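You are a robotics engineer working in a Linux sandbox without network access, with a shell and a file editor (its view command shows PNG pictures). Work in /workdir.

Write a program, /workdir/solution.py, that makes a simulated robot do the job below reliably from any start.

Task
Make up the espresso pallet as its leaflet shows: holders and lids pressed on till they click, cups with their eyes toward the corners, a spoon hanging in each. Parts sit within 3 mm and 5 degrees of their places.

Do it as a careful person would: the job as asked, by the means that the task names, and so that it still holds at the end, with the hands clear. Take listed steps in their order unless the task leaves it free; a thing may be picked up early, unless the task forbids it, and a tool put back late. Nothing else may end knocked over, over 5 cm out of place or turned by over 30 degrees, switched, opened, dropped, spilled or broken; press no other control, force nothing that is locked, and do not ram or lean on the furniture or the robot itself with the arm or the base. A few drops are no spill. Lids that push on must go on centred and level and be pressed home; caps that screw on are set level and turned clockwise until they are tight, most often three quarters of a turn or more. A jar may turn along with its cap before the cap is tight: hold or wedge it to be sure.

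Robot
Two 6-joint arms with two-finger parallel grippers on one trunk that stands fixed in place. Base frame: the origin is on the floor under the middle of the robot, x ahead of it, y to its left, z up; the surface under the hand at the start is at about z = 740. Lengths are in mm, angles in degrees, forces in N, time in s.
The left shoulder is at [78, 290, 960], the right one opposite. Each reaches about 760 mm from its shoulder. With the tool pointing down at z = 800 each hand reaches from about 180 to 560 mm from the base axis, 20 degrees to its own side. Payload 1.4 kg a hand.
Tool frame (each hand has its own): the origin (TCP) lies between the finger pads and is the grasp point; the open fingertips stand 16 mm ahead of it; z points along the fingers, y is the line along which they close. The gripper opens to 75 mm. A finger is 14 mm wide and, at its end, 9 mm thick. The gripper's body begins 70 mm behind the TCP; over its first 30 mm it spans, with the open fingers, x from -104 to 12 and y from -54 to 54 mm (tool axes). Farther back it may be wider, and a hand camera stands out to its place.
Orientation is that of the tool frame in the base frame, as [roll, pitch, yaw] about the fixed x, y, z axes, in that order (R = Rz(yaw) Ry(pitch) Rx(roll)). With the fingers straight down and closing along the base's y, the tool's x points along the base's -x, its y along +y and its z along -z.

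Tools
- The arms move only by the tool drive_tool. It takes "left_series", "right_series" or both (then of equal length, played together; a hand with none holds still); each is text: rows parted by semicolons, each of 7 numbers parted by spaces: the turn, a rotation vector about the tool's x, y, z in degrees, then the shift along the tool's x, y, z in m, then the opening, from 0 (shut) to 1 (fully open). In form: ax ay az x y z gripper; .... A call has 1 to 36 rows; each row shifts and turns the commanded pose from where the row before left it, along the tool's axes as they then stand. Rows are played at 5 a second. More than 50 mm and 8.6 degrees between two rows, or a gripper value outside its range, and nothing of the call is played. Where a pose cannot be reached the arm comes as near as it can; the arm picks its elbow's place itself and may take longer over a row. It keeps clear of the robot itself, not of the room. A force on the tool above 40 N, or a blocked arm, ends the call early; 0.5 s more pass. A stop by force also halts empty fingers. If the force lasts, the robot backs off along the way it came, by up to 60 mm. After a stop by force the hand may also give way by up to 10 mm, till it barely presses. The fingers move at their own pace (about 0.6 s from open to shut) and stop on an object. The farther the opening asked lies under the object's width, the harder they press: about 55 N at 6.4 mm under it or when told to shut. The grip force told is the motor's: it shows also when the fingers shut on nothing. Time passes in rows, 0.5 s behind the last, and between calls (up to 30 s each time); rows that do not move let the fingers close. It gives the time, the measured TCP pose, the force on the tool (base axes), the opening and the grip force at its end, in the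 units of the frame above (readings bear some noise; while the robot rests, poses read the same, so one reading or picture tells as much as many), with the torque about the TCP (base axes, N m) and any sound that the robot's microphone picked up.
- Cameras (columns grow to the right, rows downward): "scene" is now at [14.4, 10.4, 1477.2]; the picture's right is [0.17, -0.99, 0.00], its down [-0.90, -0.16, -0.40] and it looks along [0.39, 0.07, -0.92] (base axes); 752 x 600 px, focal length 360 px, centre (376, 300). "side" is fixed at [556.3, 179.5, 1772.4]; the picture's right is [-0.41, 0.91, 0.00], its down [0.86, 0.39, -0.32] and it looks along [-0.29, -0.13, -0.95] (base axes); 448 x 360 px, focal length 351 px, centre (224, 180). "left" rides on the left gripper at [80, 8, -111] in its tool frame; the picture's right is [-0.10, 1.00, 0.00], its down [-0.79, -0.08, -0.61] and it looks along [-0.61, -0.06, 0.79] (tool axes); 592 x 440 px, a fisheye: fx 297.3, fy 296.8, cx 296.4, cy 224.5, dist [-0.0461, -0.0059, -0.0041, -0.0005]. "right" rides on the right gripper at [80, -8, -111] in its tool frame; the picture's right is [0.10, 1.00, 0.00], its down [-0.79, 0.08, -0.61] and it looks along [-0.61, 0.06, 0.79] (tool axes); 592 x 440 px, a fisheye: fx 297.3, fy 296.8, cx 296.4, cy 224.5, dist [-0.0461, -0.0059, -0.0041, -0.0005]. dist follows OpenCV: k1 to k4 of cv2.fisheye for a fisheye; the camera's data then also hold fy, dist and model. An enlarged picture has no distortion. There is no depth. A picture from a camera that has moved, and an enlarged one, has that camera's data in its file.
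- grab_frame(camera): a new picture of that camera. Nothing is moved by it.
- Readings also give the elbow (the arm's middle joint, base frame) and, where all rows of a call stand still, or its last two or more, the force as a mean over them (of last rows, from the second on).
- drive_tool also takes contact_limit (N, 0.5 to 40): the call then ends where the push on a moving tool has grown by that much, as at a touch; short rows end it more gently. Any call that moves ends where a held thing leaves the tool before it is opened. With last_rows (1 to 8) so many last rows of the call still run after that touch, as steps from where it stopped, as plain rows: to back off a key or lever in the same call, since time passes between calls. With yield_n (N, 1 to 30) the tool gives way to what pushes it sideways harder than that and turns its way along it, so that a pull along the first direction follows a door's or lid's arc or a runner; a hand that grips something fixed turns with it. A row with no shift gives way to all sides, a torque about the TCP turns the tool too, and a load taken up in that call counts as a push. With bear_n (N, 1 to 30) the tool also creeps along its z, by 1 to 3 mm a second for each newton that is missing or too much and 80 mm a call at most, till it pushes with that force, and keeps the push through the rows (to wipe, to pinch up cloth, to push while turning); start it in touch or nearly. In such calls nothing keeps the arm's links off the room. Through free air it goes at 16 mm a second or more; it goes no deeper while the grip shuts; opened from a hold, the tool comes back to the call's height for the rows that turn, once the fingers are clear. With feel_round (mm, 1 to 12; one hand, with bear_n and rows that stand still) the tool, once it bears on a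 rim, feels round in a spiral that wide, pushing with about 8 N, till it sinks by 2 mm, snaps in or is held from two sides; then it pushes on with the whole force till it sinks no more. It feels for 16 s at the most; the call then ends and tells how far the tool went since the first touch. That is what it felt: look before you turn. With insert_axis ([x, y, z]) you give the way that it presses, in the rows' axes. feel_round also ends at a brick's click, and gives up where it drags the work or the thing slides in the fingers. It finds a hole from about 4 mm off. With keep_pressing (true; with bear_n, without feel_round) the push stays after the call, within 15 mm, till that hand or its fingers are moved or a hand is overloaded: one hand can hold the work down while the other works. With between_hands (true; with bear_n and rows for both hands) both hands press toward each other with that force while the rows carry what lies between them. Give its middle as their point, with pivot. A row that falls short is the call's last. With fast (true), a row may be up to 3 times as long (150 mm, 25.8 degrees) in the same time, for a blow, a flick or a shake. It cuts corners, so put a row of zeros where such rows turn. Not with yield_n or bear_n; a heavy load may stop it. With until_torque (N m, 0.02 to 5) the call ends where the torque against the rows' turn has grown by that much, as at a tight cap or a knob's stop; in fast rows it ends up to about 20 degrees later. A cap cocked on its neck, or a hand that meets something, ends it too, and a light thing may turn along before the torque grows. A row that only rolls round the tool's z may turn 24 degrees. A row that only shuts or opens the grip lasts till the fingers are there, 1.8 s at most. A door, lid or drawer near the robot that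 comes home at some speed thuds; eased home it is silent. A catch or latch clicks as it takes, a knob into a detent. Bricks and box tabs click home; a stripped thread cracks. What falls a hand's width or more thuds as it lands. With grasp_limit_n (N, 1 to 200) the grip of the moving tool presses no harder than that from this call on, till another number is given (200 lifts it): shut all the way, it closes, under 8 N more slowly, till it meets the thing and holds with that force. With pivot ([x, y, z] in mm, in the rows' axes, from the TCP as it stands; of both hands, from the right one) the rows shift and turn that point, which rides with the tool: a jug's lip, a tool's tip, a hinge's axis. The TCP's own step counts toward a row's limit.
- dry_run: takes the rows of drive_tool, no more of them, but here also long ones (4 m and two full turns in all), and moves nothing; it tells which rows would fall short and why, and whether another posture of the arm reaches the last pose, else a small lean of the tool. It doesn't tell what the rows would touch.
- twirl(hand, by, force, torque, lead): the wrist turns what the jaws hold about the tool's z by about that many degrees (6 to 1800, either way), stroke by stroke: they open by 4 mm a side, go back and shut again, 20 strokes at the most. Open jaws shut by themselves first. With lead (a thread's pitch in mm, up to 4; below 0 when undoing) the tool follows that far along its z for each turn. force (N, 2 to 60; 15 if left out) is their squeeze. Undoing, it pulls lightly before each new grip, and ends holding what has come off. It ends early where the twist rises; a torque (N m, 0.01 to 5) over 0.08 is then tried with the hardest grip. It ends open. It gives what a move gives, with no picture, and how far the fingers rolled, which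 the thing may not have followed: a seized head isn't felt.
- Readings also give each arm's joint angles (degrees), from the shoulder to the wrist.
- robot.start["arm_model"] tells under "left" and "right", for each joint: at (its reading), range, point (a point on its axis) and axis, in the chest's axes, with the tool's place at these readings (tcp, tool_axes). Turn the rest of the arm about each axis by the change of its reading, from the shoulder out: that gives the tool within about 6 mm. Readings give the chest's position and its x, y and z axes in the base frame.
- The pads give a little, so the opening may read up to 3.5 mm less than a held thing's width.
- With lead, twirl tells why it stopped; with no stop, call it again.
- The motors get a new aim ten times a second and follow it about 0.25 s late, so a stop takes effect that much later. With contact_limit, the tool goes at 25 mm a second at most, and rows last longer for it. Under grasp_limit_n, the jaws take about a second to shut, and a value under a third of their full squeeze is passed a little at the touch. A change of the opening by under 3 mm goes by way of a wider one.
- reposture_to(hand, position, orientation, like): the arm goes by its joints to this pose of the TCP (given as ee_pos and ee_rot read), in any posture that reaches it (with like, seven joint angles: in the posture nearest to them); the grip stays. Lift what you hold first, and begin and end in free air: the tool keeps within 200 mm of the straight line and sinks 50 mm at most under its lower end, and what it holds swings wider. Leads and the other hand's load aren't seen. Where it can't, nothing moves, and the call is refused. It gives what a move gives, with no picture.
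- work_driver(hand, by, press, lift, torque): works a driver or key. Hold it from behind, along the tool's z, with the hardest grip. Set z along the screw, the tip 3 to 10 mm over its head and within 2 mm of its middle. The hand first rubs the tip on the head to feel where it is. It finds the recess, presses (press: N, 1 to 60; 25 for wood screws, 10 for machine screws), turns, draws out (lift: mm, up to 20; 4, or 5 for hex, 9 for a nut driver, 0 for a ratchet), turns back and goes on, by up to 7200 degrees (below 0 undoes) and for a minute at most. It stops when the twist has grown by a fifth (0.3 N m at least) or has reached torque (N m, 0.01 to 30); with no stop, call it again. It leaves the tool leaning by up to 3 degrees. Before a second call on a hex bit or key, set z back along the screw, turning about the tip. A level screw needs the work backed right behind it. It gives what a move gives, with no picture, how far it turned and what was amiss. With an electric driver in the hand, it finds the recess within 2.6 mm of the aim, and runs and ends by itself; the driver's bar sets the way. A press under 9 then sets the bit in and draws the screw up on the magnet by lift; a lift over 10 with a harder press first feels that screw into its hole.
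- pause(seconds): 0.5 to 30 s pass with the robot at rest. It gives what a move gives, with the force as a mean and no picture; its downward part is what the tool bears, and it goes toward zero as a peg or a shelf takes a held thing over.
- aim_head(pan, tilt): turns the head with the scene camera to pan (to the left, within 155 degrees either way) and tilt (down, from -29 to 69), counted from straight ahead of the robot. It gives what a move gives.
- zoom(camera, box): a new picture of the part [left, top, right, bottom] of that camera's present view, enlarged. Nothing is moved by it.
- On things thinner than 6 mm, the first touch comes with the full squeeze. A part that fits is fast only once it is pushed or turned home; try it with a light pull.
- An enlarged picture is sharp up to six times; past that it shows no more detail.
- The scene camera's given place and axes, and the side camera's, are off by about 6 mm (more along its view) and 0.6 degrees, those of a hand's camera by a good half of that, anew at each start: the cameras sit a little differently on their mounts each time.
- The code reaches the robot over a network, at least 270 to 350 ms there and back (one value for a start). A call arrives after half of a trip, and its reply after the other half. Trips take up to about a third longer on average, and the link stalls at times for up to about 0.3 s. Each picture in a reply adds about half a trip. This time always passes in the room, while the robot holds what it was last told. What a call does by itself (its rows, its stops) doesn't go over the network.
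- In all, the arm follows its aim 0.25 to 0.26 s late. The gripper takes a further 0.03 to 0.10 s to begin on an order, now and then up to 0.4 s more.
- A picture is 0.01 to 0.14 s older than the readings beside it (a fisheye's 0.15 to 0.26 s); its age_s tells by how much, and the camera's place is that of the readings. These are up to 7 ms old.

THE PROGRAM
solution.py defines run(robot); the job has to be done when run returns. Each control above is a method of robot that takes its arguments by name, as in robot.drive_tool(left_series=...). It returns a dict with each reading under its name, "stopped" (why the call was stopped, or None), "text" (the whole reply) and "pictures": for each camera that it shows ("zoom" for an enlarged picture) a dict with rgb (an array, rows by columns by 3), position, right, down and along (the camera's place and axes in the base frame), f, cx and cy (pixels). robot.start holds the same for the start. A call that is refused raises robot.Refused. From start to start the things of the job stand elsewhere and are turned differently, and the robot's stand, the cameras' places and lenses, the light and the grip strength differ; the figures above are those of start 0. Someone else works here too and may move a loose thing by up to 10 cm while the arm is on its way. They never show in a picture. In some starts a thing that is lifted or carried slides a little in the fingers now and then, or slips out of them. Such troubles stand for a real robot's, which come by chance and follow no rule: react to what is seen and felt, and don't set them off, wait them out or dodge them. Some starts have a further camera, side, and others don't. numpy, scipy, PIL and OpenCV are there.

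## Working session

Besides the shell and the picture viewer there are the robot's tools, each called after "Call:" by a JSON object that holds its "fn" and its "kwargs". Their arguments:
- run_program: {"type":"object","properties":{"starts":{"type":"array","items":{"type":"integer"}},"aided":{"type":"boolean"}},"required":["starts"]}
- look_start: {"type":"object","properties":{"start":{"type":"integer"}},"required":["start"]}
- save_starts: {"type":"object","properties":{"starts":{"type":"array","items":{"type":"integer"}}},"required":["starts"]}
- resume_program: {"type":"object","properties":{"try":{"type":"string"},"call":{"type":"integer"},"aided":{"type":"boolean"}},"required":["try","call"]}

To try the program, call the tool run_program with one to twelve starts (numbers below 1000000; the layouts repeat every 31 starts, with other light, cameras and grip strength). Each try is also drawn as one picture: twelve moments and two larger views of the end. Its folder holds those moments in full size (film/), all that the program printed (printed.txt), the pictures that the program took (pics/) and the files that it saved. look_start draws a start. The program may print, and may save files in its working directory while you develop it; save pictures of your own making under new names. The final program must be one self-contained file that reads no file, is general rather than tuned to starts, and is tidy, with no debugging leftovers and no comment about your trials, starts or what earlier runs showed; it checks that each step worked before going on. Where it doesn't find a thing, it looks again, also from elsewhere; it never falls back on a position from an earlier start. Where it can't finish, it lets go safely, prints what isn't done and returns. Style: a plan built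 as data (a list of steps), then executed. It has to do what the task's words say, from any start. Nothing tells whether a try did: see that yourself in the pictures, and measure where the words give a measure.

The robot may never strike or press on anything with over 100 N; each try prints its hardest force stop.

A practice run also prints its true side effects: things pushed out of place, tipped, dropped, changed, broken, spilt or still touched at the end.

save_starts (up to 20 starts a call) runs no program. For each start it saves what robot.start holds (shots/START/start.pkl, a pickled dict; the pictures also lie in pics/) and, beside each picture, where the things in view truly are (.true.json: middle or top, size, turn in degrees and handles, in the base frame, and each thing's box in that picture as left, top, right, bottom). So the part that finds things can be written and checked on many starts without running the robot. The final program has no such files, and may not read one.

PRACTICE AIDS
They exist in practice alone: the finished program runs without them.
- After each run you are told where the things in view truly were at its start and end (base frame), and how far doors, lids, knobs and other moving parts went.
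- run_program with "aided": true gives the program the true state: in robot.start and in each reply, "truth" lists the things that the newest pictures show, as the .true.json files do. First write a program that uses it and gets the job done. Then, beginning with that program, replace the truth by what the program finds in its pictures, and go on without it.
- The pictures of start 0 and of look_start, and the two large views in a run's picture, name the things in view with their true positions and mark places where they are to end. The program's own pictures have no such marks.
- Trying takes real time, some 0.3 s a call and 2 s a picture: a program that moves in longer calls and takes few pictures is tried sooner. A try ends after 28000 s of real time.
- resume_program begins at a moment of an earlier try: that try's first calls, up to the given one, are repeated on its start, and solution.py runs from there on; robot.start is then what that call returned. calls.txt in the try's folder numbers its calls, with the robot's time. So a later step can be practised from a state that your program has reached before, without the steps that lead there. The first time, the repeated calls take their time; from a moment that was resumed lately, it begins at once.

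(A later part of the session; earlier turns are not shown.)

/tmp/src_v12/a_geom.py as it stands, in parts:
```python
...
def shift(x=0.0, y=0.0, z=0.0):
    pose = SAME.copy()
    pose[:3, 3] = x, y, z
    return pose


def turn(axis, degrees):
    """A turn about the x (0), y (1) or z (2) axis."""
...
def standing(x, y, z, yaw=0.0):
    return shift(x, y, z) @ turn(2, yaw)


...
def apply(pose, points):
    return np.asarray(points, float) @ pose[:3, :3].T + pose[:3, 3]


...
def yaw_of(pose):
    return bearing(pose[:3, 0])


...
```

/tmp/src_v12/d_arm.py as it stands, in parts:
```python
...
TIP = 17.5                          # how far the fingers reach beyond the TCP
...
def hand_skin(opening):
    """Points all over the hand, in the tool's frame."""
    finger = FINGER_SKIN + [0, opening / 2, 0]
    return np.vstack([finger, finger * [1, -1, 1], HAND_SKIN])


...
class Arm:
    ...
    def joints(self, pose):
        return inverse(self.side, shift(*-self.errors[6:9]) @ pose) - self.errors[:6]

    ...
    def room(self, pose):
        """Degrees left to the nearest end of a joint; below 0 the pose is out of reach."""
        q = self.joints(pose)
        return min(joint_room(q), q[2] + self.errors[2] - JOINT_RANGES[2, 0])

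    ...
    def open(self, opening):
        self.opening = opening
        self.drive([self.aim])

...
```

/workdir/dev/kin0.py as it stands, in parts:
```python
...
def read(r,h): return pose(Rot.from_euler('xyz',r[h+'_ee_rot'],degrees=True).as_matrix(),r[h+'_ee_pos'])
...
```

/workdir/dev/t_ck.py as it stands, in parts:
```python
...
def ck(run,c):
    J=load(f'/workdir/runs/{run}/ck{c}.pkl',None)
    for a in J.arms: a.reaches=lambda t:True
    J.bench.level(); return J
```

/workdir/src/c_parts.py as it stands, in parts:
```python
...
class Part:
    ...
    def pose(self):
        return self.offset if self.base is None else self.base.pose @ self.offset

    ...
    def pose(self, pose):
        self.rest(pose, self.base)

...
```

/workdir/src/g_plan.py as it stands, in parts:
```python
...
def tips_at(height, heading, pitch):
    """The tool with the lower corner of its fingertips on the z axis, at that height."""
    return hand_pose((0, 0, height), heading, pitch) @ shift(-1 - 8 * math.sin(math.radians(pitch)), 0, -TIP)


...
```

```bash
cd /workdir; cat src/d_arm.py src/c_parts.py
```

```text
# ---------------------------------------------------------------- the arms

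SIDES = {'left': 1, 'right': -1}
SHOULDER = np.array([60.0, 300.0, 960.0])
UPPER_ARM, FOREARM, BEND, WRIST = 264.0, 252.24, 13.76, 74.0
WRIST_TO_TCP = np.array([44.2, 0.0, 166.3])
JOINT_RANGES = np.array([[-148, 173], [-88, 118], [BEND + 9, 175], [-88, 88], [2, 178], [-118, 118]])
STIFFNESS = np.array([320, 320, 320, 10, 10, 10])           # of the joints, in N m to the radian
ERROR_SIZES = np.array([1.5, 1.5, 1.5, 3, 3, 3, 12, 10, 4, 0.4, 0.4, 0.4])
VIEW_NOISE = np.array([1.2, 1.2, 1.2, 0.3, 0.3, 0.3])
DOWN = np.diag([-1.0, 1.0, -1.0, 1.0])
CAMERA_AT = np.array([80.0, 0.0, -111.0])
FULL_OPENING = 75.0
TIP = 17.5                          # how far the fingers reach beyond the TCP
FINGER = [(16, -4.5, 6.5, 2.6), (2, -16.2, 7.3, 4.4), (-15, -27.2, 8.7, 6.8),
          (-40, -44, 9.5, 16.6), (-72, -80, 11, 24)]            # z, least x, most x, thickness
PALM = Solid(box((-104, 12), (-58, 58), (-105, -68)))


def finger_pieces(side):
    rings = [box((x0, x1), (-0.4 * side, (t - 0.4) * side), (z,)) for z, x0, x1, t in FINGER]
    return [Solid(np.r_[a, b], 'dark' if a[0, 2] > -20 else None, 'finger', 1.5)
            for a, b in zip(rings, rings[1:])]


FINGERS = {side: finger_pieces(side) for side in (1, -1)}
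FINGER_SKIN = np.vstack([
    box(np.linspace(min(-7, 0.84 * z - 18) if z > 4 else 1.05 * z - 31, 7 + (16 - z) / 18, 3 if z > 4 else 8),
        (0, np.interp(-z, [-16, 15, 72], [8, 9, 22])), (z,))
    for z in (*np.arange(TIP, 0, -3.0), *np.arange(-5, -72, -9.0))])
HAND_SKIN = np.vstack([
    box(np.linspace(-104, 12, 9), np.linspace(-56, 56, 9), (-70, -100)),
    lathe([(45, z) for z in range(-120, -260, -25)], -44, 0, 14),
    CAMERA_AT + box((-20, 0, 20), (-26, -9, 9, 26), (-25, -5, 15)),
    box((25, 45), (-15, 15), (-115, -140))])


def hand_model(opening):
    return [(solid, shift(y=side * opening / 2)) for side in FINGERS for solid in FINGERS[side]] \
        + placed([PALM])


def hand_skin(opening):
    """Points all over the hand, in the tool's frame."""
    finger = FINGER_SKIN + [0, opening / 2, 0]
    return np.vstack([finger, finger * [1, -1, 1], HAND_SKIN])


def hand_pose(point, heading=0.0, pitch=0.0):
    """Fingers down, the camera looking toward `heading`; `pitch` points the fingers ahead."""
    return standing(*point, heading) @ turn(1, -pitch) @ DOWN


def heading_of(tool):
    return bearing(tool[:3, 1]) - 90


def forward(side, q):
    return (standing(*SHOULDER * [1, side, 1], -side * q[0]) @ shift(x=20) @ turn(1, q[1])
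            @ shift(z=UPPER_ARM) @ turn(1, q[2] - BEND) @ shift(z=FOREARM) @ turn(1, q[3] + BEND)
            @ shift(z=WRIST) @ turn(0, side * (90 - q[4])) @ turn(2, -side * q[5])
            @ shift(*WRIST_TO_TCP))


def inverse(side, pose):
    """The joint angles for a pose of the tool; the elbow is straight where it is too far."""
    x, y, z = pose[:3, 3] - pose[:3, :3] @ WRIST_TO_TCP - SHOULDER * [1, side, 1]
    swing = math.atan2(y, x)
    ahead = math.cos(swing) * pose[0, :3] + math.sin(swing) * pose[1, :3]
    aside = math.cos(swing) * pose[1, :3] - math.sin(swing) * pose[0, :3]
    dip = math.atan2(ahead[2], pose[2, 2]) % (2 * math.pi)
    out, up = math.hypot(x, y) - 20 - WRIST * math.sin(dip), z - WRIST * math.cos(dip)
    cosine = (out ** 2 + up ** 2 - UPPER_ARM ** 2 - FOREARM ** 2) / (2 * UPPER_ARM * FOREARM)
    elbow = math.acos(max(-1, min(1, cosine)))
    shoulder = math.atan2(out, up) - math.atan2(FOREARM * math.sin(elbow),
                                                UPPER_ARM + FOREARM * math.cos(elbow))
    return np.degrees([-side * swing, shoulder, elbow, dip - shoulder - elbow,
                       side * math.asin(max(-1, min(1, aside[2]))),
                       -side * math.atan2(aside[0], aside[1])]) + [0, 0, BEND, -BEND, 90, 0]


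def joint_room(q):
    return np.minimum(q - JOINT_RANGES[:, 0], JOINT_RANGES[:, 1] - q).min()


def body_room(side, pose):
    """How far the hand and wrist keep from the board and from the arm's own foot."""
    balls = apply(pose, [(0, 0, 0), (-44, 0, -85), (-44, 0, -154)])
    board = np.hypot(*np.maximum(balls[:, [0, 2]] - BOARD_EDGE, 0).T) - [20, 90, 115]
    foot = balls - SHOULDER * [1, side, 1]
    foot[:, 2] = np.maximum(foot[:, 2], 0)
    return min(board.min(), (norm(foot, axis=1) - [50, 140, 170]).min())


class Arm:
    """One arm. Poses are true ones: the readings are put right by what calibration found."""

    def __init__(self, robot, name, hear):
        self.robot, self.name, self.side, self.hear = robot, name, SIDES[name], hear
        self.shoulder = SHOULDER * [1, self.side, 1]
        self.errors = np.zeros(12)          # joint offsets, shift of the base, turn of the camera
        self.heard = []
        self.take(robot.start)
        self.aim = self.read
        self.trail = SAME                   # from the reading to the aim, in free air
        self.opening = self.width
        self.lens = Picture(robot.start['pictures'][name])
        self.given_mount = inv(self.read) @ self.lens.pose
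        self.mount_shift = np.zeros(3)
        self.views = []                     # pairs of a reading and the camera's true pose
        self.load = None

    def take(self, reply):
        roll, pitch, yaw = reply[self.name + '_ee_rot']
        self.read = standing(*reply[self.name + '_ee_pos'], yaw) @ turn(1, pitch) @ turn(0, roll)
        self.width = reply[self.name + '_grip_width']
        self.push = reply[self.name + '_ft_force'][2]
        self.elbow = np.array(reply[self.name + '_elbow'])
        self.listen(reply)

    def listen(self, reply):
        for sound in re.findall('snap|pop', ' '.join(re.findall('heard: .*', reply.get('text', '')))):
            self.heard.append(sound)
            self.hear(sound, self.pose)

    def corrected(self, read, errors):
        nominal = inverse(self.side, read)
        return (shift(*errors[6:9]) @ forward(self.side, nominal + errors[:6])
                @ inv(forward(self.side, nominal)) @ read)

    def mount(self, errors):
        """The camera in the tool's frame; it is turned about the fingertips, which it sees."""
        return (shift(z=8) @ from_twist([0, 0, 0, *errors[9:]]) @ shift(z=-8)
                @ shift(*self.mount_shift) @ self.given_mount)

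    @property
    def pose(self):
        return self.corrected(self.read, self.errors)

    @property
    def heading(self):
        return heading_of(self.pose)

    def joints(self, pose):
        return inverse(self.side, shift(*-self.errors[6:9]) @ pose) - self.errors[:6]

    def as_read(self, pose):
        guess = forward(self.side, self.joints(pose))
        return guess @ inv(self.corrected(guess, self.errors)) @ pose

    def pose_of(self, q):
        return shift(*self.errors[6:9]) @ forward(self.side, q + self.errors[:6])

    def room(self, pose):
        """Degrees left to the nearest end of a joint; below 0 the pose is out of reach."""
        q = self.joints(pose)
        return min(joint_room(q), q[2] + self.errors[2] - JOINT_RANGES[2, 0])

    def body_room(self, pose):
        return body_room(self.side, forward(self.side, self.joints(pose)))

    def nearest(self, pose):
        """Joint angles well within their ranges that come near the pose."""
        return np.clip(self.joints(pose), JOINT_RANGES[:, 0] + 4, JOINT_RANGES[:, 1] - 4)

    def swing(self, start, end):
        """Poses on the way that the joints take from one pose to another."""
        a, b = self.nearest(start), self.nearest(end)
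        return [self.pose_of(q) for q in np.linspace(a, b, 2 + int(abs(b - a).max() / 4))]

    def reaches(self, pose):
        """Asks the robot whether its own body is in the way of that pose."""
        ahead = hand_pose((400, 200 * self.side, 950))
        aims = [self.as_read(p) for p in self.swing(self.pose, ahead)[::6] + [ahead]
                + self.swing(ahead, pose)[::6] + [pose]]
        rows = self.series(aims, 1000, 180)
        text = self.robot.dry_run(**{self.name + '_series': ';'.join(rows)})['text']
        return not re.search(rf'short: row [\d, ]*\b{len(rows)} ', text)

    def series(self, aims, mm, degrees):
        """The rows that lead through the aims."""
        rows, last = [], self.aim
        for aim in aims:
            whole, start = to_twist(inv(last) @ aim), last
            count = max(1, math.ceil(max(norm(whole[:3]) / mm, norm(whole[3:]) / degrees)))
            for i in range(1, count + 1):
                then = between(start, aim, i / count)
                step, last = to_twist(inv(last) @ then), then
                numbers = [*step[3:], *step[:3] / 1000, min(1, self.opening / FULL_OPENING)]
                rows.append(' '.join(f'{number:.6f}' for number in numbers))
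        return rows

    def drive(self, aims, mm=45.0, degrees=8.0, **options):
        """Plays a motion. Returns why it ended early, or None."""
        rows, start = self.series(aims, mm, degrees), self.aim
        self.aim = aims[-1]
        for i in range(0, len(rows), 36):
            try:
                reply = self.robot.drive_tool(**{self.name + '_series': ';'.join(rows[i:i + 36])}, **options)
            except self.robot.Refused as refusal:
                self.aim = self.read
                raise Trouble(f'a motion was refused: {refusal}') from refusal
            self.take(reply)
            reason = reply['stopped'] or ('out of reach' in reply['text'] and 'out of reach')
            if reason and "row's line" in reason:
                line = (self.aim - start)[:3, 3]
                self.aim = between(start, self.aim, (self.read - start)[:3, 3] @ line / (line @ line))
            elif reason:
                self.aim = self.read
            if reason:
                return reason
        return None

    def go(self, aims, mm=45.0, degrees=8.0):
        """Goes through free air, comes to rest, and notes how far the soft joints trail."""
        near = norm(to_twist(inv(self.aim) @ aims[-1])) < 45
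        reason = self.drive(aims + aims[-1:], mm, degrees)
        if reason:
            raise Trouble(f'the {self.name} arm was stopped: {reason}')
        self.trail = between(self.trail, inv(self.read) @ self.aim, 0.5 if near else 1)

    def follow(self, poses):
        self.go([self.as_read(pose) for pose in poses])
        if norm(to_twist(self.trail)) > 8:
            self.aim, self.trail = self.read, SAME
        self.settle(poses[-1], 5, tries=1)

    def aim_for(self, pose):
        return self.as_read(pose) @ self.trail

    @property
    def lag(self):
        """How much farther from its aim the hand is than in free air."""
        return norm((self.aim - self.read @ self.trail)[:3, 3])

    def bear(self, pose, force, offset):
        """Holds the pose and presses straight down at `offset`: each joint aims past it by what it will give."""
        aim = self.aim_for(pose)
        q = inverse(self.side, aim)
        heights = np.array([(forward(self.side, q + d) @ offset)[2, 3] for d in np.eye(7, 6, -1)])
        torques = force * (heights[0] - heights[1:]) / 1000 / math.radians(1)
        given = forward(self.side, q + np.degrees(torques / STIFFNESS))
        self.drive([given @ inv(forward(self.side, q)) @ aim] * 2, 8, 2)

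    def step_to(self, pose):
        self.go([self.aim_for(pose)], 11, 4)

    def relax(self):
        """Stops pushing on what the hand touches."""
        self.drive([self.aim_for(self.pose)], 6, 2)

    def lift(self, height):
        self.step_to(raised(self.pose, height))

    def settle(self, pose, within, tries=2):
        """Goes to a pose near by, unless it is there."""
        for _ in range(tries):
            miss = to_twist(inv(self.pose) @ pose)
            if max(norm(miss[:3]), norm(miss[3:])) > within:
                self.step_to(pose)

    def wait(self):
        self.take(self.robot.pause(seconds=0.5))

    def grip(self, force, opening=0.0):
        self.opening = opening
        self.drive([self.aim], grasp_limit_n=force)

    def open(self, opening):
        self.opening = opening
        self.drive([self.aim])

    def hiders(self):
        """The hand, as it stands in the camera's way."""
        return moved(hand_model(self.width), self.pose)

    def limbs(self):
        """The whole arm, roughly, as it stands in the head's way."""
        joints = [self.shoulder, self.elbow, *apply(self.pose, [-WRIST_TO_TCP, (0, 0, -50)])]
        cube = box(*[(-75, 75)] * 3)
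        return placed([Solid(np.r_[a + cube, b + cube]) for a, b in zip(joints, joints[1:])])

    def holds(self):
        """Whether the fingers are as far apart as on what they should hold."""
        return self.load is not None and -6 < self.width - self.load.kind.width < 4

    def find_fingers(self, picture):
        """Learns where the camera sits, from the open fingers in its picture."""
        picture.pose = self.mount(self.errors)
        fit = picture.fit(hand_model(self.width), np.eye(4), (4, 4, 4, 0.01, 0.01, 0.01), reach=6)
        picture.pose = self.pose @ inv(fit.pose) @ picture.pose
        return self.mount_shift - fit.pose[:3, 3], fit.score

    def calibrate(self, camera):
        """Takes in one more true pose of the camera, and finds the errors that suit them all."""
        self.views.append((self.read, camera))

        def misses(errors):
            mount = self.mount(errors)
            return np.concatenate([errors / ERROR_SIZES] + [
                to_twist(inv(self.corrected(read, errors)) @ seen @ inv(mount)) / VIEW_NOISE
                for read, seen in self.views])

        self.errors = least_squares(misses, self.errors, loss='soft_l1', f_scale=2, max_nfev=15).x

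    def would_see(self, tool, point):
        """Whether the point would lie well within the camera's view from that pose of the tool."""
        self.lens.pose = tool @ self.given_mount
        return self.lens.shows(self.lens.project(point), 80)

    def look(self, points=None, size=0.0):
        """A picture of the hand's camera: all of it, or enlarged round the points."""
        self.lens.pose = self.pose @ self.mount(self.errors)
        frame = None if points is None else frame_round(self.lens, points, size)
        if frame and frame[2] - frame[0] < 400:
            reply, name = self.robot.zoom(camera=self.name, box=frame), 'zoom'
        else:
            reply, name = self.robot.grab_frame(camera=self.name), self.name
        self.listen(reply)
        picture = Picture(reply['pictures'][name])
        self.read = picture.pose @ inv(self.given_mount)
        picture.pose = self.pose @ self.mount(self.errors)
        return picture


def frame_round(picture, points, size):
    """The square of the picture that shows the points with `size` mm to spare."""
    points = np.atleast_2d(points)
    pixels = picture.project(points)
    half = np.ptp(pixels, axis=0).max() / 2 + size * picture.scale_at(points.mean(0))
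    half = np.clip(half, 50, picture.size.min() / 2)
    middle = np.clip((pixels.min(0) + pixels.max(0)) / 2, half, picture.size - half)
    return [int(value) for value in (*(middle - half), *(middle + half))]


# ---------------------------------------------------------------- the parts' shapes
# A part's frame lies in the middle of its underside, x toward its eye or tab. A spoon's
# lies in the middle of its bowl, x across the bowl's flat. The plate's lies on its top.

TABLE = 740.0
PLATE_TOP = TABLE + 27.0
STUD = 43.0                         # from the plate's middle lines
HOLDER_FLOOR = 5.0
LID_SEAT = 67.5                     # a lid's lower edge over the cup's foot
EYE = shift(37.1, 0, 64.1)          # the mouth of the slot, in the cup's frame
HANG = 13.3                         # a hanging bowl's middle over the slot's mouth
SPOON_TIP = 66.9                    # under the bowl's middle
RACK_SLOTS = [shift(0, y, 62.0 + HANG) for y in (-57, -19, 19, 57)]
HUNG = EYE @ shift(z=HANG)          # a spoon, in the cup's frame
SIGNS = list(itertools.product((1, -1), repeat=2))
CORNERS = [standing(i * STUD, j * STUD, 0, bearing([i, j])) for i, j in SIGNS]     # x toward the corner

HOLDER_RING = placed([Solid(lathe([(28, 0), (28, 11.4)]), 'green', 'holder')])
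HOLDER_LINES = placed([Solid(lathe([(22.55, 11.7)]), 'any', 'holder', flat=True),
                       Solid(lathe([(5.4, HOLDER_FLOOR - 0.4)]), 'any', 'holder', 1, flat=True)])
PRONG = Solid(np.r_[box((22.6, 28), (-2.85, 2.85), (11.3,)), box((22.2,), (-2.85, 2.85), (19.8,)),
                    box((24.6, 26.7), (-2.85, 2.85), (24.7,))], 'green', 'holder', 1.5)
PRONGS = [(PRONG, turn(2, 90 * k)) for k in range(4)]

CUP_BODY = placed([
    Solid(lathe([(19.9, 2), (24.05, 51.9)]), 'blue'),
    Solid(lathe([(24.8, 51.9), (25.8, 64.1)]), 'any', step=3),
    Solid(lathe([(24.85, 64.1), (26, 77.7), (25.7, 78)]), 'any', step=3),
    Solid(lathe([(24.25, 78.1)]), 'dark', flat=True)])
EYE_PLAN = np.r_[box((26.5, 41.3), (-7.9, 7.9), (0,)), box((42.3,), (-6.9, 6.9), (0,))]
CUP_EYE = placed([
    Solid(np.r_[box((22,), (-7.9, 7.9), (51.9, 64.1)), EYE_PLAN + [0, 0, 51.9], EYE_PLAN + [0, 0, 64.1]],
          'any', step=1.2),
    Solid(EYE_PLAN + [0, 0, 64.15], 'any', step=1.2, flat=True),
    Solid(box((34.75, 39.45), (-4.4, 4.4), (64.2,)), 'dark', step=0.8, flat=True)])

LID_BODY = placed([Solid(lathe([(29.45, 0), (29.5, 11), (27.8, 12.9)]), 'blue', 'lid'),
                   Solid(lathe([(26, 11), (26, 14.7)]), 'blue', 'lid')])
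LID_TAB = placed([Solid(np.vstack([lathe([(r, 15.9)], x, y * side, 16) for side in (1, -1)
                                   for r, x, y in ((2.4, -1.55, 2.6), (4.6, 16.35, 0.4))]),
                        'pale', step=0.8, flat=True)])

BOWL = Solid(np.vstack([lathe([(math.cos(a), math.sin(a))], count=16)
                        for a in np.linspace(-1.45, 1.45, 19)]) * [2.5, 9.8, 15.1],
             'any', 'spoon', 1.2)
SHANK, SHANK_END = (
    Solid(np.vstack([box((-0.8, 0.8), (-w, w), (z,)) for w, z in profile]), 'any', 'spoon', step)
    for step, profile in ((1.2, ((1.7, -14), (3.1, -50), (3.2, -57), (2.75, -62.4), (1.3, -66))),
                          (0.3, ((1.9, -64), (0.9, -SPOON_TIP)))))

RACK_FRAME = placed([
    Solid(box((-10.3, 10.3), (-76, 76), (50.2, 62)), 'any', step=5),
    Solid(box((-17.9, 17.9), (-81.9, 81.9), (0, 5.5)), 'any', step=5),
    Solid(box((-31.6, 31.6), (-69.8, 69.8), (-0.5, 4.2)), 'dark', step=5),
    *(Solid(box((-11.6, 11.6), (76.2 * s, 81.9 * s), (5.5, 62)), 'any', step=5) for s in (1, -1))])

PLATE_SHEET = placed([Solid(box((-84.6, 84.6), (-84.6, 84.6), (-0.5, 0)), 'any', step=4)])
STUD_HEAD = Solid(lathe([(5, 0), (5, 3), (3.8, 4)], count=24), 'any', step=1.5)
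SCREW_HEAD = Solid(lathe([(3.2, 0), (3, 1.6)], count=16), 'any', step=2)
PLATE_HEADS = [(head, shift(i * at, j * at)) for i, j in SIGNS
               for head, at in ((STUD_HEAD, STUD), (SCREW_HEAD, 72))]


LEAFLET_SHEET = [(Solid(box((0, 2), (-214, 214), (0, 304)), 'light', step=10), turn(1, 30))]
LEAFLET_STAND = placed([Solid(np.r_[box((-8, 170), (-222, 222), (0,)),
                                    box((146, 170), (-222, 222), (268,))])])
BOARD_EDGE = np.array([150.0, 860.0])                       # x and z; the board carries the arms
BOARD = placed([Solid(box((-80, BOARD_EDGE[0] + 6), (-450, 450), (790, BOARD_EDGE[1])))])


@dataclass(eq=False)
class Kind:
    """What parts of one sort have in common."""
    name: str
    body: list                      # the pieces that show where it is
    marks: list                     # the pieces that show how it is turned
    bulk: list                      # plain shapes round it, to keep clear of
    period: float                   # the turn after which it looks the same
    middle: float                   # the height of its middle
    radius: float                   # of a ball round that middle
    count: int = 4
    foot: float = TABLE             # the height of its frame when it stands on the table
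    width: float = 0.0              # across the grip
    tips: float = 0.0               # how far down the fingertips go to grip it
    force: float = 200.0            # the most that the grip may press with, in N
    rough: list = None              # the pieces to search the bench for, if not the body
    lines: list = ()                # more of its edges, for the last touch to a fit

    def __post_init__(self):
        self.rough = self.rough or self.body
        self.whole = self.body + self.marks + list(self.lines)
        self.marks_alone = silent(self.body) + self.marks
        self.skin = np.vstack([apply(at, solid.points[::1 + len(solid.points) // 70])
                               for solid, at in self.bulk])


HOLDER = Kind('holder', HOLDER_RING, PRONGS, placed([Solid(lathe([(28.5, 0), (28.5, 25)], count=20))]),
              period=90, middle=10, radius=33, width=56, tips=3.7, lines=HOLDER_LINES)
CUP = Kind('cup', CUP_BODY, CUP_EYE,
           placed([Solid(lathe([(20, 0), (26, 60), (26, 78)], count=20)), CUP_EYE[0][0]]),
           period=360, middle=45, radius=50, width=51, tips=57)
LID = Kind('lid', LID_BODY, LID_TAB,
           placed([Solid(lathe([(29.6, 0), (29.6, 11), (26, 14.8), (21, 16)], count=24))]),
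           period=360, middle=8, radius=31, width=59, tips=4)
SPOON = Kind('spoon', placed([BOWL, SHANK, SHANK_END]), [], placed([BOWL, SHANK]), period=180, middle=-26,
             radius=43, width=19, tips=-9, force=12, rough=placed([Solid(BOWL.points, 'dark', step=4)]))
RACK = Kind('rack', RACK_FRAME, [], RACK_FRAME, period=180, middle=45, radius=95, count=1,
            rough=RACK_FRAME[:3])
PLATE = Kind('plate', PLATE_SHEET + PLATE_HEADS, [],
             placed([Solid(box(*[np.linspace(-85, 85, 5)] * 2, (-27, -2)))]) + PLATE_HEADS[::2],
             period=90, middle=0, radius=120, count=1, foot=PLATE_TOP, rough=PLATE_SHEET)
LEAFLET = Kind('leaflet', LEAFLET_SHEET, [], LEAFLET_STAND, period=360, middle=130, radius=300, count=1)
SEATS = {HOLDER: turn(2, 45), CUP: shift(z=HOLDER_FLOOR),       # in a corner's frame
         LID: shift(z=LID_SEAT), SPOON: HUNG}                   # in the cup's


class Part:
    """A thing on the bench. It moves with its `base`, a part or an arm, if it has one."""

    def __init__(self, kind, offset=SAME, base=None):
        self.kind, self.offset, self.base = kind, offset, base
        self.seat = offset              # where it was meant to sit on its base, or stood at first
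        self.lost = base is None        # its place is not known
        self.handled = False            # a hand has moved it
        self.marks_seen = False         # its last sighting showed how it is turned
        self.wanted = False             # it is where it belongs

    def rest(self, pose, base):
        self.base, self.lost = base, False
        self.offset = pose if base is None else inv(base.pose) @ pose

    def reseat(self):
        """Takes it for granted that the part sits as it was meant to, though turned as last seen."""
        self.offset = self.seat @ turn(2, yaw_of(inv(self.seat) @ self.offset))

    @property
    def pose(self):
        return self.offset if self.base is None else self.base.pose @ self.offset

    @pose.setter
    def pose(self, pose):
        self.rest(pose, self.base)

    @property
    def root(self):
        return self.base.root if isinstance(self.base, Part) else self

    @property
    def middle(self):
        return apply(self.pose, [0, 0, self.kind.middle])


def moved(model, pose):
    return [(solid, pose @ at) for solid, at in model]


def bulk_of(parts):
    return [piece for part in parts for piece in moved(part.kind.bulk, part.pose)]


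def gaps(points, solids, enough=30.0):
    """How far each point is from the nearest of the solids, up to `enough`."""
    least = np.full(len(points), enough)
    middles, radii = balls_round(solids)
    nears = cdist(middles, points) < radii[:, None] + enough
    for i in np.flatnonzero(nears.any(1)):
        (solid, at), near = solids[i], nears[i]
        least[near] = np.minimum(least[near], solid.distance((points[near] - at[:3, 3]) @ at[:3, :3]))
    return least
```

```bash
cd /workdir; cat src/f_bench.py; cat dev/t_ck.py dev/t_plan2.py; grep -n "def toward" -A6 src/a_geom.py; cat dev/hooks.py; cat dev/x4.py
```

```text
# ---------------------------------------------------------------- what is on the bench

CLICKS = {HOLDER: 1, LID: 2}


def set_down(pose, height, eye=None):
    """The pose, brought to that height: along the line of sight from `eye`, or straight."""
    way = np.array([0, 0, 1.0]) if eye is None else pose[:3, 3] - eye
    return shift(*way * (height - pose[2, 3]) / way[2]) @ pose


class Bench:
    """All that is known of the things on the bench."""

    def __init__(self, robot):
        self.head = Head(robot)
        self.things = [Part(kind) for kind in (PLATE, HOLDER, CUP, LID, LEAFLET, RACK)
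                       for _ in range(kind.count)]
        self.plate, rack = self.things[0], self.things[-1]
        self.things += [Part(SPOON, slot, rack) for slot in RACK_SLOTS]
        self.board = BOARD
        self.clicks = [0] * 4       # how many parts have snapped on at each corner of the plate
        self.table = None           # planes round the space that is known to be over the table

    @property
    def parts(self):
        """The things whose places are known."""
        return [part for part in self.things if not part.root.lost]

    @property
    def loose(self):
        return [part for part in self.parts if part.base is None and part.kind is not LEAFLET]

    def all_of(self, kind):
        return [part for part in self.parts if part.kind is kind]

    def obstacles(self, *but):
        return self.board + bulk_of(part for part in self.things if part not in but)

    def once_built(self, pose, *kinds):
        """The obstacles when the plate, at that pose, carries its cups, and these carry parts of those kinds."""
        cup = CUP.bulk + [piece for kind in kinds for piece in moved(kind.bulk, SEATS[kind])]
        pallet = PLATE.bulk + [piece for corner in CORNERS for piece in moved(cup, corner @ SEATS[CUP])]
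        return self.board + bulk_of(self.all_of(RACK) + self.all_of(LEAFLET)) + moved(pallet, pose)

    def group_of(self, part):
        """The part and all that it carries."""
        return [part] + [member for other in self.things if other.base is part
                         for member in self.group_of(other)]

    def model_of(self, part, pieces):
        """The pieces of that name (see Kind) of the part and of all that it carries in a known way."""
        return [piece for member in self.group_of(part)
                if member is part or not (member.kind is SPOON and member.handled)
                for piece in moved(getattr(member.kind, pieces), inv(part.pose) @ member.pose)]

    def corner_at(self, pose):
        return min(range(4), key=lambda corner: apart(pose, self.plate.pose @ CORNERS[corner]))

    def hear(self, sound, tool):
        """Counts a snap or a pop at the corner where the tool is."""
        corner, most = self.corner_at(tool), 1 + any(apart(lid.pose, tool) < 50 for lid in self.all_of(LID))
        self.clicks[corner] = np.clip(self.clicks[corner] + (1 if sound == 'snap' else -1), 0, most)

    def is_fast(self, part):
        """Whether the part has snapped on. A lid has only if the holder under it has too."""
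        return part.base is not None and self.clicks[self.corner_at(part.pose)] >= CLICKS.get(part.kind, np.inf)

    def level(self):
        """Stands the things on the table again: a tilt or height seen last was the arm's own."""
        for part in self.loose:
            part.pose = levelled(part.pose, part.kind.foot)

    def free_spots(self, part, step):
        """Places within the arms' reach where a lost part could stand."""
        kind = part.kind
        spots = grid(900, step) + [0, 0, kind.foot]
        spots = spots[spots[:, 0] > BOARD_EDGE[0]]
        if kind.count == 1 and part.offset is not SAME:
            spots = spots[norm(spots[:, :2] - part.pose[:2, 3], axis=1) < 150]
        if kind is PLATE:
            return spots[norm(spots[:, :2], axis=1) < 620]
        spots = spots[norm(spots[:, :2] - self.plate.pose[:2, 3], axis=1) < 560]
        return spots[gaps(spots + [0, 0, 5], bulk_of(self.parts)) > 12]

    def search(self, viewer, hiders=(), least=0.62):
        """Looks for all that is lost, with the head's camera or a hand's; `least` is the score it takes."""
        for kind in (PLATE, HOLDER, CUP, LID, LEAFLET, RACK):
            wanted = [part for part in self.things if part.kind is kind and part.lost]
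            if wanted and (kind is PLATE or not self.plate.lost):
                self.search_for(wanted, viewer, list(hiders), least)

    def search_for(self, wanted, viewer, hiders, least):
        """Looks for lost parts of one kind, and takes in what bears a close look."""
        kind = wanted[0].kind
        step, half = max(3.5, kind.radius / 24), min(kind.period / 2, 90)
        spots = self.free_spots(wanted[0], step)
        picture = viewer.look(spots[::50]) if kind in (PLATE, RACK) else viewer.look()
        yaws = [0] if kind.marks else yaw_of(wanted[0].pose) + np.arange(-half, half, 6.0)
        for guess in candidates(picture, self.model_of(wanted[0], 'rough'), yaws, spots, step):
            if not wanted or (kind is LEAFLET and not self.faces_plate(guess)):
                continue
            close = viewer.look(apply(guess, [0, 0, kind.middle]), kind.radius + 15)
            fit = fit_standing(close, kind, self.model_of(wanted[0], 'body'), guess, 2.5 * step,
                               self.board + bulk_of(self.parts) + hiders)
            if fit.score > least and fit.matched > 35 and apart(fit.pose, guess) < 6 * step:
                eye = close.pose[:3, 3]
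                if kind is PLATE and viewer is self.head and self.table is None:
                    self.head.error = raised(self.head.error, kind.foot - fit.pose[2, 3])
                    eye = None
                pose = set_down(fit.pose, kind.foot, eye)
                if kind.count == 1 or self.room_for(kind, pose, self.parts) > -8:
                    wanted.pop().rest(pose, None)

    @staticmethod
    def room_for(kind, pose, others):
        """How far a part at that pose would keep from the others."""
        return gaps(apply(pose, kind.skin), bulk_of(others)).min()

    def faces_plate(self, leaflet):
        x, y, _ = apply(inv(leaflet), self.plate.pose[:3, 3])
        inside = gaps(np.array([part.middle for part in self.parts]), moved(LEAFLET.bulk, leaflet)) < 0
        return x < -100 and abs(y) < 250 and not inside.any()

    def learn_table(self):
        """The table is taken to go as far as the things stand."""
        feet = [part.pose[:3, 3] for part in self.loose] + list(apply(self.plate.pose, PLATE.skin))
        self.table = ConvexHull(np.vstack([box((x,), (y,), (0, 1000)) for x, y, _ in feet])).equations

    def call_roll(self, viewer, hiders):
        """Marks as lost what should be in view but is not there. Returns whether all was there."""
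        picture, before = viewer.look(), len(self.parts)
        for part in self.loose:
            model, hiding = self.model_of(part, 'body'), hiders + self.obstacles(*self.group_of(part))
            whole = len(picture.outline(model, part.pose)[0])
            if (not picture.shows(picture.project(part.middle), 40)
                    or norm(part.middle - picture.pose[:3, 3]) > (1000 if viewer is self.head else 420)
                    or len(picture.outline(model, part.pose, hiding)[0]) < max(30, 0.6 * whole)):
                continue
            part.lost = not (self.shows(picture, part, model, hiding) or self.shows(
                viewer.look(part.middle, part.kind.radius + 30), part, model, hiding))
        return len(self.parts) == before

    @staticmethod
    def shows(picture, part, model, hiders):
        fit = locate(picture, model, part.pose, shift(*part.middle), 16, (5, 5, 5, 1, 1, 1), hiders)
        return fit.confirms(part.pose)


exec(open('/workdir/dev/lib.py').read())
import os; os.makedirs('/tmp/mock',exist_ok=True); os.chdir('/tmp/mock')
exec(open('/workdir/dev/hooks.py').read())
def ck(run,c):
    J=load(f'/workdir/runs/{run}/ck{c}.pkl',None)
    for a in J.arms: a.reaches=lambda t:True
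    J.bench.level(); return J
exec(open('/workdir/dev/t_ck.py').read())
print=builtins.print
def hp(g): return f"{wrap(heading_of(g)):.0f}/{math.degrees(-math.asin(g[2,0])):.0f}"
def az(p,v): return bearing(apply(inv(p.pose if p.kind is CUP else p.base.pose),apply(v,CAMERA_AT))-[37,0,0])
for n in sys.argv[1:]:
    J=ck(n.split(':')[0],int(n.split(':')[1])); B=J.bench; Pn=J.planner; JOB[:]=[J]; J.index=0
    for a in J.arms: a.read=hand_pose((260,470*a.side,1000),20*a.side); a.reaches=lambda t:True
    t0=time.process_time(); plan=make_plan(B,Pn); out=f'{n}'; last=None
    for k,st in enumerate([s for i,s in enumerate(plan) if i<20 or s.kind is not LID][:28]):
        kind=st.kind
        if kind is PLATE:
            mo=Pn.plate_shift()
            if mo is not None:
                m=Pn.best_shove([p for p in B.parts if p.base is B.plate],mo); out+=f' SLIDE {mo[:2,3].round()} {m and (m.arm.name,hp(m.grasp),round(m.cost))}'; B.plate.pose=mo@B.plate.pose
            continue
        if kind is not last and k<21: out+=f' {time.process_time()-t0:.0f}s\n  {kind.name if k<20 else "check"}:'; t0=time.process_time(); last=kind
        if k>=20:
            p=J.part_at(kind,st.corner)
            if p is None or J.part_at(LID,st.corner) is None: out+=' MISSING'; continue
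            if kind is CUP: m=Pn.best_shove([J.part_at(LID,st.corner)],SAME); out+=f' [tw {m and round(m.cost)}'
            else:
                m=Pn.next_move([p],*J.place_for(st)); out+=f' re {m.arm.name[0]}{hp(inv(p.base.pose)@m.tools()[1])}/{m.drop}({m.cost:.0f})' if m else ' re NONE'
                for ax in (0,1):
                    m=Pn.best_straddle(p,ax); out+=f' S{m.arm.name[0]}{hp(m.grasp)}({m.cost:.0f})' if m else ' SNONE'
                out+=' az '+','.join(f'{a.name[0]}{az(p,v):.0f}/{hp(v).split("/")[1]}' for a,v in itertools.islice(Pn.lookouts(J.arms,p),2))+']'
            continue
        for _ in range(3):
            if J.part_at(kind,st.corner): J.part_at(kind,st.corner).wanted=True; out+=';'; break
            base,off=J.place_for(st); m=J.choose(Pn.next_move,[p for p in B.all_of(kind) if not p.wanted],base,off)
            if not m: out+=' NONE'; break
            a=m.arm; out+=f' {a.name[0]}{hp(m.grasp)}'+(f'/{m.drop}' if m.drop>2 else '')+(f'H{wrap(heading_of(m.tools()[1])-yaw_of(m.base.pose)):.0f}{m.base.kind.name[0]}' if kind is SPOON else '')+f'({m.cost:.0f})'
            try:
                a.opening=a.width=opening_for(kind); T=raised(m.part.pose@m.grasp,HOVER); v=next(Pn.lookouts([a],m.part,heading_of(T)),None)
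                if v is None: out+='!V'
                else: Pn.way(a,v[1]); a.read=v[1]
                Pn.way(a,T); a.read=raised(m.part.pose@m.grasp,LIFTS[kind]); m.part.rest(raised(m.part.pose,LIFTS[kind]),a); a.load=m.part; a.opening=a.width=kind.width
                T=raised(m.goal,LIFTS[kind])@m.grasp; Pn.way(a,T); a.read=T; J.hands.check_room(m)
            except Trouble as e: out+='!'+str(e)[:12]
            a.load=None; m.part.rest(m.goal,m.base)
            if m.base and next(Pn.lookouts(J.arms,m.part),None) is None: out+='!v'
    print(out,f'{time.process_time()-t0:.0f}s',flush=True)
51:def toward(way, length):
52-    """A level shift along that bearing."""
53-    return shift(*turn(2, way)[:3, 0] * length)
54-
55-
56-def from_twist(twist):
57-    """The pose made of a shift and a rotation vector."""
# ---- development hooks
import pickle,time,os,traceback,builtins
np.set_printoptions(precision=1,suppress=True,linewidth=250)
TMAX=3300; LOGF=open('log.txt','w'); CALL=[0]; LAST={}; TRUTH=[[]]
def log(*a): builtins.print(f"[{CALL[0]}]",*[re.sub(r'\[ +','[',re.sub(r' +',' ',str(x))) for x in a],file=LOGF,flush=True)
def print(*a): log('!!',*a); builtins.print(f'[{CALL[0]}]',*[str(x)[:170] for x in a])
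class Spy:
    def __init__(s,r): s.r=r; s.start=r.start; s.Refused=r.Refused
    def __getattr__(s,n):
        f=getattr(s.r,n)
        def g(**k):
            if LAST.get('t',0)>TMAX or time.process_time()>1400: raise RuntimeError('dev limit')
            r=f(**k); CALL[0]+=1
            if 't' in r: LAST.update(r)
            if 'truth' in r and r.get('pictures'): TRUTH[0]=r['truth']
            odd=[l[:130] for l in r['text'].split('\n') if not re.match(r'(t|left_\w+( \w+)?|right_\w+( \w+)?|chest \w+|head pan, tilt):|\w+ joints allow|stopped in',l)]
            opts={a:b for a,b in k.items() if 'series' not in a}
            h='left' if 'left_series' in k else 'right'
            if n=='drive_tool' and (odd or opts or r['stopped'] or abs(r[h+'_ft_force'][2])>6):
                log('  drive',opts or '','F',r[h+'_ft_force'],'z',r[h+'_ee_pos'][2],'w',r[h+'_grip_width'],re.sub(r'\(\w+ hand\): ','',(r['stopped'] or '')[11:160]).split('changed by as much')[0],odd or '')
            elif 'heard' in r['text']: log('  heard',n,re.findall('heard.*',r['text']))
            if n=='dry_run': log('  dry',r['text'][:90])
            return r
        return g
FITS=[]
_fit=Picture.fit
def _f(s,model,guess,*a,**k):
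    f=_fit(s,model,guess,*a,**k); FITS.append(f); return f
Picture.fit=_f
def rel(a,b):
    t=to_twist(b@inv(a)); t[:3]=b[:3,3]-a[:3,3]; return t
def wrap_method(cls,name,fmt,nf=3):
    f=getattr(cls,name)
    def g(s,*a,**k):
        n=len(FITS); pre=fmt(s,a,k,None,True); r='EXC'
        try: r=f(s,*a,**k)
        finally:
            t=fmt(s,a,k,r,pre)
            if t: log(name,t,' '.join(f'{x.score:.2f}/{x.matched}' for x in FITS[n:][-nf:]) if nf else '')
        return r
    setattr(cls,name,g)
SEEN=[]
def _snap(s,arm,name,pre,post):
    SEEN.append((CALL[0],arm.name,name,arm.pose,arm.width,arm.mount(arm.errors),pre,post.copy(),[(p.kind.name,p.pose.copy()) for p in s.bench.parts],TRUTH[0]))
def _sight(s,a,k,r,pre):
    if pre is True: return a[1].pose.copy()
    _snap(s,a[0],a[1].kind.name,pre,a[1].pose)
    return f'{a[1].kind.name} {r} {a[1].pose[:3,3]} y{yaw_of(a[1].pose):.1f} t{tilt_of(a[1].pose):.1f} d{rel(pre,a[1].pose)[[0,1,2,5]]}'
wrap_method(Eyes,'refit',_sight)
def _load(s,a,k,r,pre):
    L=a[0].load
    if pre is True: return L.pose.copy(),L.offset.copy()
    _snap(s,a[0],'load '+L.kind.name,pre[0],L.pose)
    d=rel(pre[1],L.offset)
    return f'{L.kind.name} {r or ""} w{a[0].width} t{tilt_of(L.pose):.1f} d{d}'+(' SLID' if norm(d[:3])>2.5 or norm(d[3:])>3.5 else '')
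wrap_method(Eyes,'sight_load',_load,4)
wrap_method(Hands,'calibrate',lambda s,a,k,r,pre: 0 if pre is True else f'{len(a[0].views)} e {a[0].errors} m {a[0].mount_shift}',0)
wrap_method(Arm,'settle',lambda s,a,k,r,pre: CALL[0] if pre is True else norm(rel(a[0],s.pose)[:3])>(a[1] if len(a)>1 else 1) and f'n{CALL[0]-pre} miss {rel(a[0],s.pose)}',0)
def _foot(m): return shift(z=-SPOON_TIP) if m.part.kind is SPOON else SAME
wrap_method(Hands,'lower',lambda s,a,k,r,pre: 0 if pre is True else f'{to_twist(inv(a[0].goal@_foot(a[0]))@a[0].part.pose@_foot(a[0]))}',0)
wrap_method(Hands,'seat',lambda s,a,k,r,pre: CALL[0] if pre is True else f'{a[0].part.kind.name} {r} n{CALL[0]-pre}',0)
wrap_method(Eyes,'stays',lambda s,a,k,r,pre: 0 if pre is True else f'{a[1].kind.name} {r}',1)
wrap_method(Hands,'line_up',lambda s,a,k,r,pre: CALL[0] if pre is True else f'n{CALL[0]-pre} {a[1]} {to_twist(inv(a[0].goal@_foot(a[0]))@a[0].part.pose@_foot(a[0]))}',0)
def hp(g): return f"h{wrap(heading_of(g)):.0f} p{math.degrees(-math.asin(g[2,0])):.0f}"
wrap_method(Job,'choose',lambda s,a,k,r,pre: 0 if pre is True else (f'==== {a[0].__name__[5:]} {r.arm.name} {r.part.kind.name} {r.part.pose[:2,3]} {hp(r.grasp)} -> {r.goal[:3,3]} H{wrap(heading_of(r.tools()[1])-yaw_of(r.base.pose if r.base else SAME)):.0f} base {r.base and r.base.kind.name} drop {r.drop} cost {r.cost:.1f} t{LAST.get("t")} cpu{time.process_time():.0f}' if r and r!='EXC' else '==== None'),0)
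wrap_method(Hands,'shove',lambda s,a,k,r,pre: 0 if pre is True else f'{to_twist(a[1])[5]:.1f} clicks {s.bench.clicks}',0)
_bear=Arm.bear
def _b(s,pose,force,offset):
    _bear(s,pose,force,offset); log('bear',force,'F',LAST[s.name+'_ft_force'],'off',rel(pose,s.pose))
Arm.bear=_b
wrap_method(Eyes,'strays',lambda s,a,k,r,pre: 0 if pre is True else f'{r:.1f}' if r!='EXC' else r,1)
wrap_method(Bench,'call_roll',lambda s,a,k,r,pre: 0 if pre is True else r is not True and f'{type(a[0]).__name__} lost {[(p.kind.name,p.pose[:2,3].round()) for p in s.things if p.lost]}')
wrap_method(Bench,'search_for',lambda s,a,k,r,pre: list(a[0]) if pre is True else f'{type(a[1]).__name__} {pre[0].kind.name} {[(p.pose[:2,3].round(),round(yaw_of(p.pose))) if not p.lost else None for p in pre]}'.replace('array',''),0)
def tru(p): return [(t['centre'],t['yaw'],t['tilt']) for t in TRUTH[0] if t['name'].endswith(p.kind.name) and norm(np.array(t['centre'][:2])-p.pose[:2,3])<40]
def _insp(s,a,k,r,pre):
    if pre is True: return 0
    p=a[0]; v=apply(inv(p.pose if p.kind is CUP or not p.base else p.base.pose@EYE),min(s.arms,key=lambda x:apart(x.pose,p.pose)).lens.pose[:3,3])
    return f'>>>> {p.kind.name} {r or ""} {to_twist(inv(p.seat)@p.offset)} az{bearing(v):.0f} {"" if p.marks_seen or p.kind is not CUP else "NOMARKS"} c{s.bench.clicks[s.bench.corner_at(p.pose)]} truth {tru(p)} {[t["yaw"] for t in TRUTH[0] if "plate" in t["name"]]}'
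wrap_method(Job,'survey',_insp,1)
wrap_method(Job,'inspect',lambda s,a,k,r,pre: 0 if pre is True else r and r!='is not in place' and f'>>>> FAULT {a[0]} {r}',0)
wrap_method(Hands,'straighten',lambda s,a,k,r,pre: (CALL[0],lean_of(a[0].part,a[0].base.pose),tru(a[0].part)) if pre is True else f'>>>> ax{a[1]} n{CALL[0]-pre[0]} from {pre[1]} {pre[2]} to {lean_of(a[0].part,a[0].base.pose)} {tru(a[0].part)} cup {tru(a[0].base)}',0)
wrap_method(Eyes,'sight_spoon',lambda s,a,k,r,pre: 0 if pre is True else a[0].opening<28 and f'{r} lean {lean_of(a[1],a[1].base.pose)} tool {apply(inv(a[1].base.pose@HUNG),apply(a[0].pose,[0,0,TIP]))} w {a[0].width} {LAST.get(a[0].name+"_gripper_force")} truth {tru(a[1])} {tru(a[1].base)}',0)
def dump(): pickle.dump(SEEN,open('seen.pkl','wb'))
KINDS={k.name:k for k in (HOLDER,CUP,LID,SPOON,RACK,PLATE,LEAFLET)}
class _P(pickle.Pickler):
    def persistent_id(s,o):
        if isinstance(o,Kind): return ('kind',o.name)
        if isinstance(o,Spy): return ('robot',0)
        if isinstance(o,type) and globals().get(o.__name__) is o: return ('class',o.__name__)
def save(J):
    with open(f'ck{CALL[0]}.pkl','wb') as f:
        for x in [a.lens for a in J.arms]+[J.bench.head.lens]: x.image=x.image[:2,:2]; x.grains={}; x.blanked=False
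        _P(f).dump(J)
def load(path,robot):
    class U(pickle.Unpickler):
        def persistent_load(s,p): return KINDS[p[1]] if p[0]=='kind' else robot if p[0]=='robot' else globals()[p[1]]
    CALL[0]=int(re.findall(r'ck(\d+)',path)[0])
    return U(open(path,'rb')).load()
_carry=Job.carry_out; _plan=make_plan; _run=run; _Job=Job; _finish=Job.finish
def _c(s,step):
    save(s); log('#### checkpoint',s.index,step); r=_carry(s,step); s.index+=1; return r
Job.carry_out=_c
def make_plan(bench,planner):
    J=JOB[0]
    if not hasattr(J,'plan'): J.plan=_plan(bench,planner); J.index=0
    return J.plan[J.index:]
JOB=[]
def _fin(s):
    _finish(s); s.bench.head.look(s.bench.plate.middle+[0,0,50],130); log('END t',LAST.get('t'),'cpu',time.process_time())
Job.finish=_fin
def _init(s,robot,_i=Job.__init__):
    JOB.append(s)
    if CK: s.__dict__.update(load(CK,robot).__dict__); s.prepare=None; del s.prepare; Job.prepare=lambda s:None
    else: _i(s,robot)
Job.__init__=_init
def run(robot):
    try: _run(Spy(robot))
    except Exception: print(traceback.format_exc()[-160:]); log(traceback.format_exc()[-900:])
    dump()
CK=os.path.exists('/workdir/dev/CK') and open('/workdir/dev/CK').read().strip()
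T0=time.time()
_fin2=Job.finish
def _fin3(s):
    log('>>>> JOB DONE',[f for f in s.faults.values() if f],round(time.time()-T0),[(t['name'][-5:],t['yaw'],t['tilt']) for t in TRUTH[0]])
    _fin2(s)
Job.finish=_fin3
```

View /workdir/runs/026_start19/pics/000_scene.png

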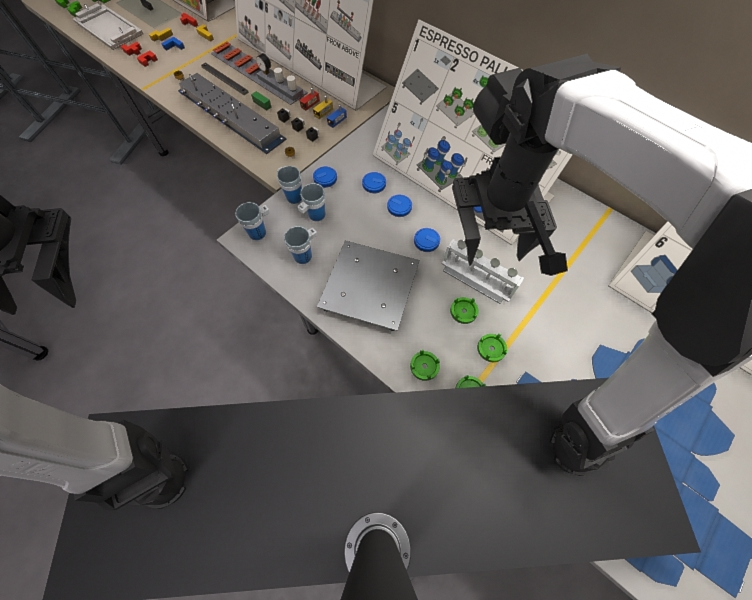

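```bash
cd /workdir; export OMP_NUM_THREADS=1 OPENBLAS_NUM_THREADS=1; cat > /tmp/r.py <<'E'
exec(open('/workdir/dev/t_ck.py').read())
print=builtins.print
J=ck('026_start19',282); B=J.bench
for p in B.parts: print(p.kind.name,p.pose[:3,3].round(),round(yaw_of(p.pose)))
for a in J.arms:
    res=[]
    for pitch in (-80,-70,-60,-53,-45,-35,31,45,49,53,60,70):
        best=(0,)
        for h in range(-180,180,5):
            for roll in (0,-8,8):
              for r in range(800,550,-4):
                if r<=best[0]: break
                T=shift(a.shoulder[0]+r,a.shoulder[1],0)@standing(0,0,744,h)@turn(0,roll)@tips_at(0,0,pitch)
                if a.room(T)>4:
                    sk=hand_skin(75); sk[:,2]=np.minimum(sk[:,2],TIP-5); P=apply(T,sk)
                    best=(r,h,roll,round(P[sk[:,2]<=-25,2].min()-740),a.joints(T).round()); break
        print(a.name,pitch,best)
E
timeout 400 python3 /tmp/r.py
```

```text
plate [420. -16. 767.] -22
holder [ 187. -194.  740.] 12
holder [476.   8. 767.] 68
holder [444. -72. 767.] -112
holder [396.  40. 767.] 68
cup [685. 144. 740.] 36
cup [584. 227. 740.] -58
cup [628.  90. 740.] 136
cup [512. 122. 740.] -54
lid [ 535. -159.  740.] -125
lid [ 639. -107.  740.] 55
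lid [717. -51. 740.] -112
lid [745.  69. 740.] 115
leaflet [ 665. -202.  740.] -46
rack [ 434. -257.  740.] -39
spoon [ 397. -301.  815.] -39
spoon [ 421. -272.  815.] -39
spoon [ 446. -242.  815.] -39
spoon [ 470. -213.  815.] -39
left -80 (564, 110, -8, -83, array([-20., 100.,  28.,  42.,   9.,  89.]))
left -70 (612, -115, 8, -65, array([  17.,   97.,   28.,   28.,  157., -113.]))
left -60 (640, 120, -8, -45, array([-16.,  92.,  32.,  26.,  34., 112.]))
left -53 (644, 120, -8, -30, array([-15.,  92.,  27.,  35.,  41., 110.]))
left -45 (640, 120, -8, -13, array([-14.,  87.,  31.,  39.,  49., 108.]))
left -35 (640, 125, -8, 2, array([-11.,  79.,  42.,  36.,  61., 114.]))
left 31 (632, -35, 8, 37, array([ -1.,  80.,  29.,  42.,  77., -38.]))
left 45 (688, -15, 8, 14, array([ -1.,  83.,  28.,  23.,  84., -20.]))
left 49 (700, -20, 8, 5, array([ -2.,  84.,  29.,  19.,  78., -24.]))
left 53 (716, -10, 8, -5, array([ -0.,  86.,  27.,  13.,  86., -16.]))
left 60 (736, -10, 8, -22, array([ -1.,  88.,  27.,   4.,  84., -16.]))
left 70 (756, -10, 8, -46, array([ -2.,  91.,  30., -11.,  82., -15.]))
right -80 (552, -110, 8, -83, array([-20., 100.,  29.,  44.,   9.,  93.]))
right -70 (604, -115, 8, -65, array([-18.,  97.,  28.,  30.,  22., 112.]))
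right -60 (632, 120, -8, -45, array([  16.,   93.,   31.,   29.,  145., -113.]))
right -53 (632, 120, -8, -30, array([  15.,   90.,   31.,   35.,  138., -111.]))
right -45 (632, -120, 8, -13, array([-13.,  88.,  29.,  42.,  49., 114.]))
right -35 (628, -120, 8, 2, array([-11.,  86.,  28.,  48.,  59., 113.]))
right 31 (624, -35, 8, 37, array([  1.,  80.,  28.,  44., 101.,  37.]))
right 45 (680, -15, 8, 14, array([ 0., 84., 27., 25., 95., 18.]))
right 49 (692, -20, 8, 5, array([  2.,  85.,  28.,  21., 100.,  22.]))
right 53 (704, -20, 8, -5, array([  2.,  86.,  28.,  16., 102.,  22.]))
right 60 (724, -15, 8, -22, array([  2.,  87.,  30.,   4., 100.,  17.]))
right 70 (748, -10, 8, -46, array([ 1., 92., 29., -9., 97., 13.]))
```

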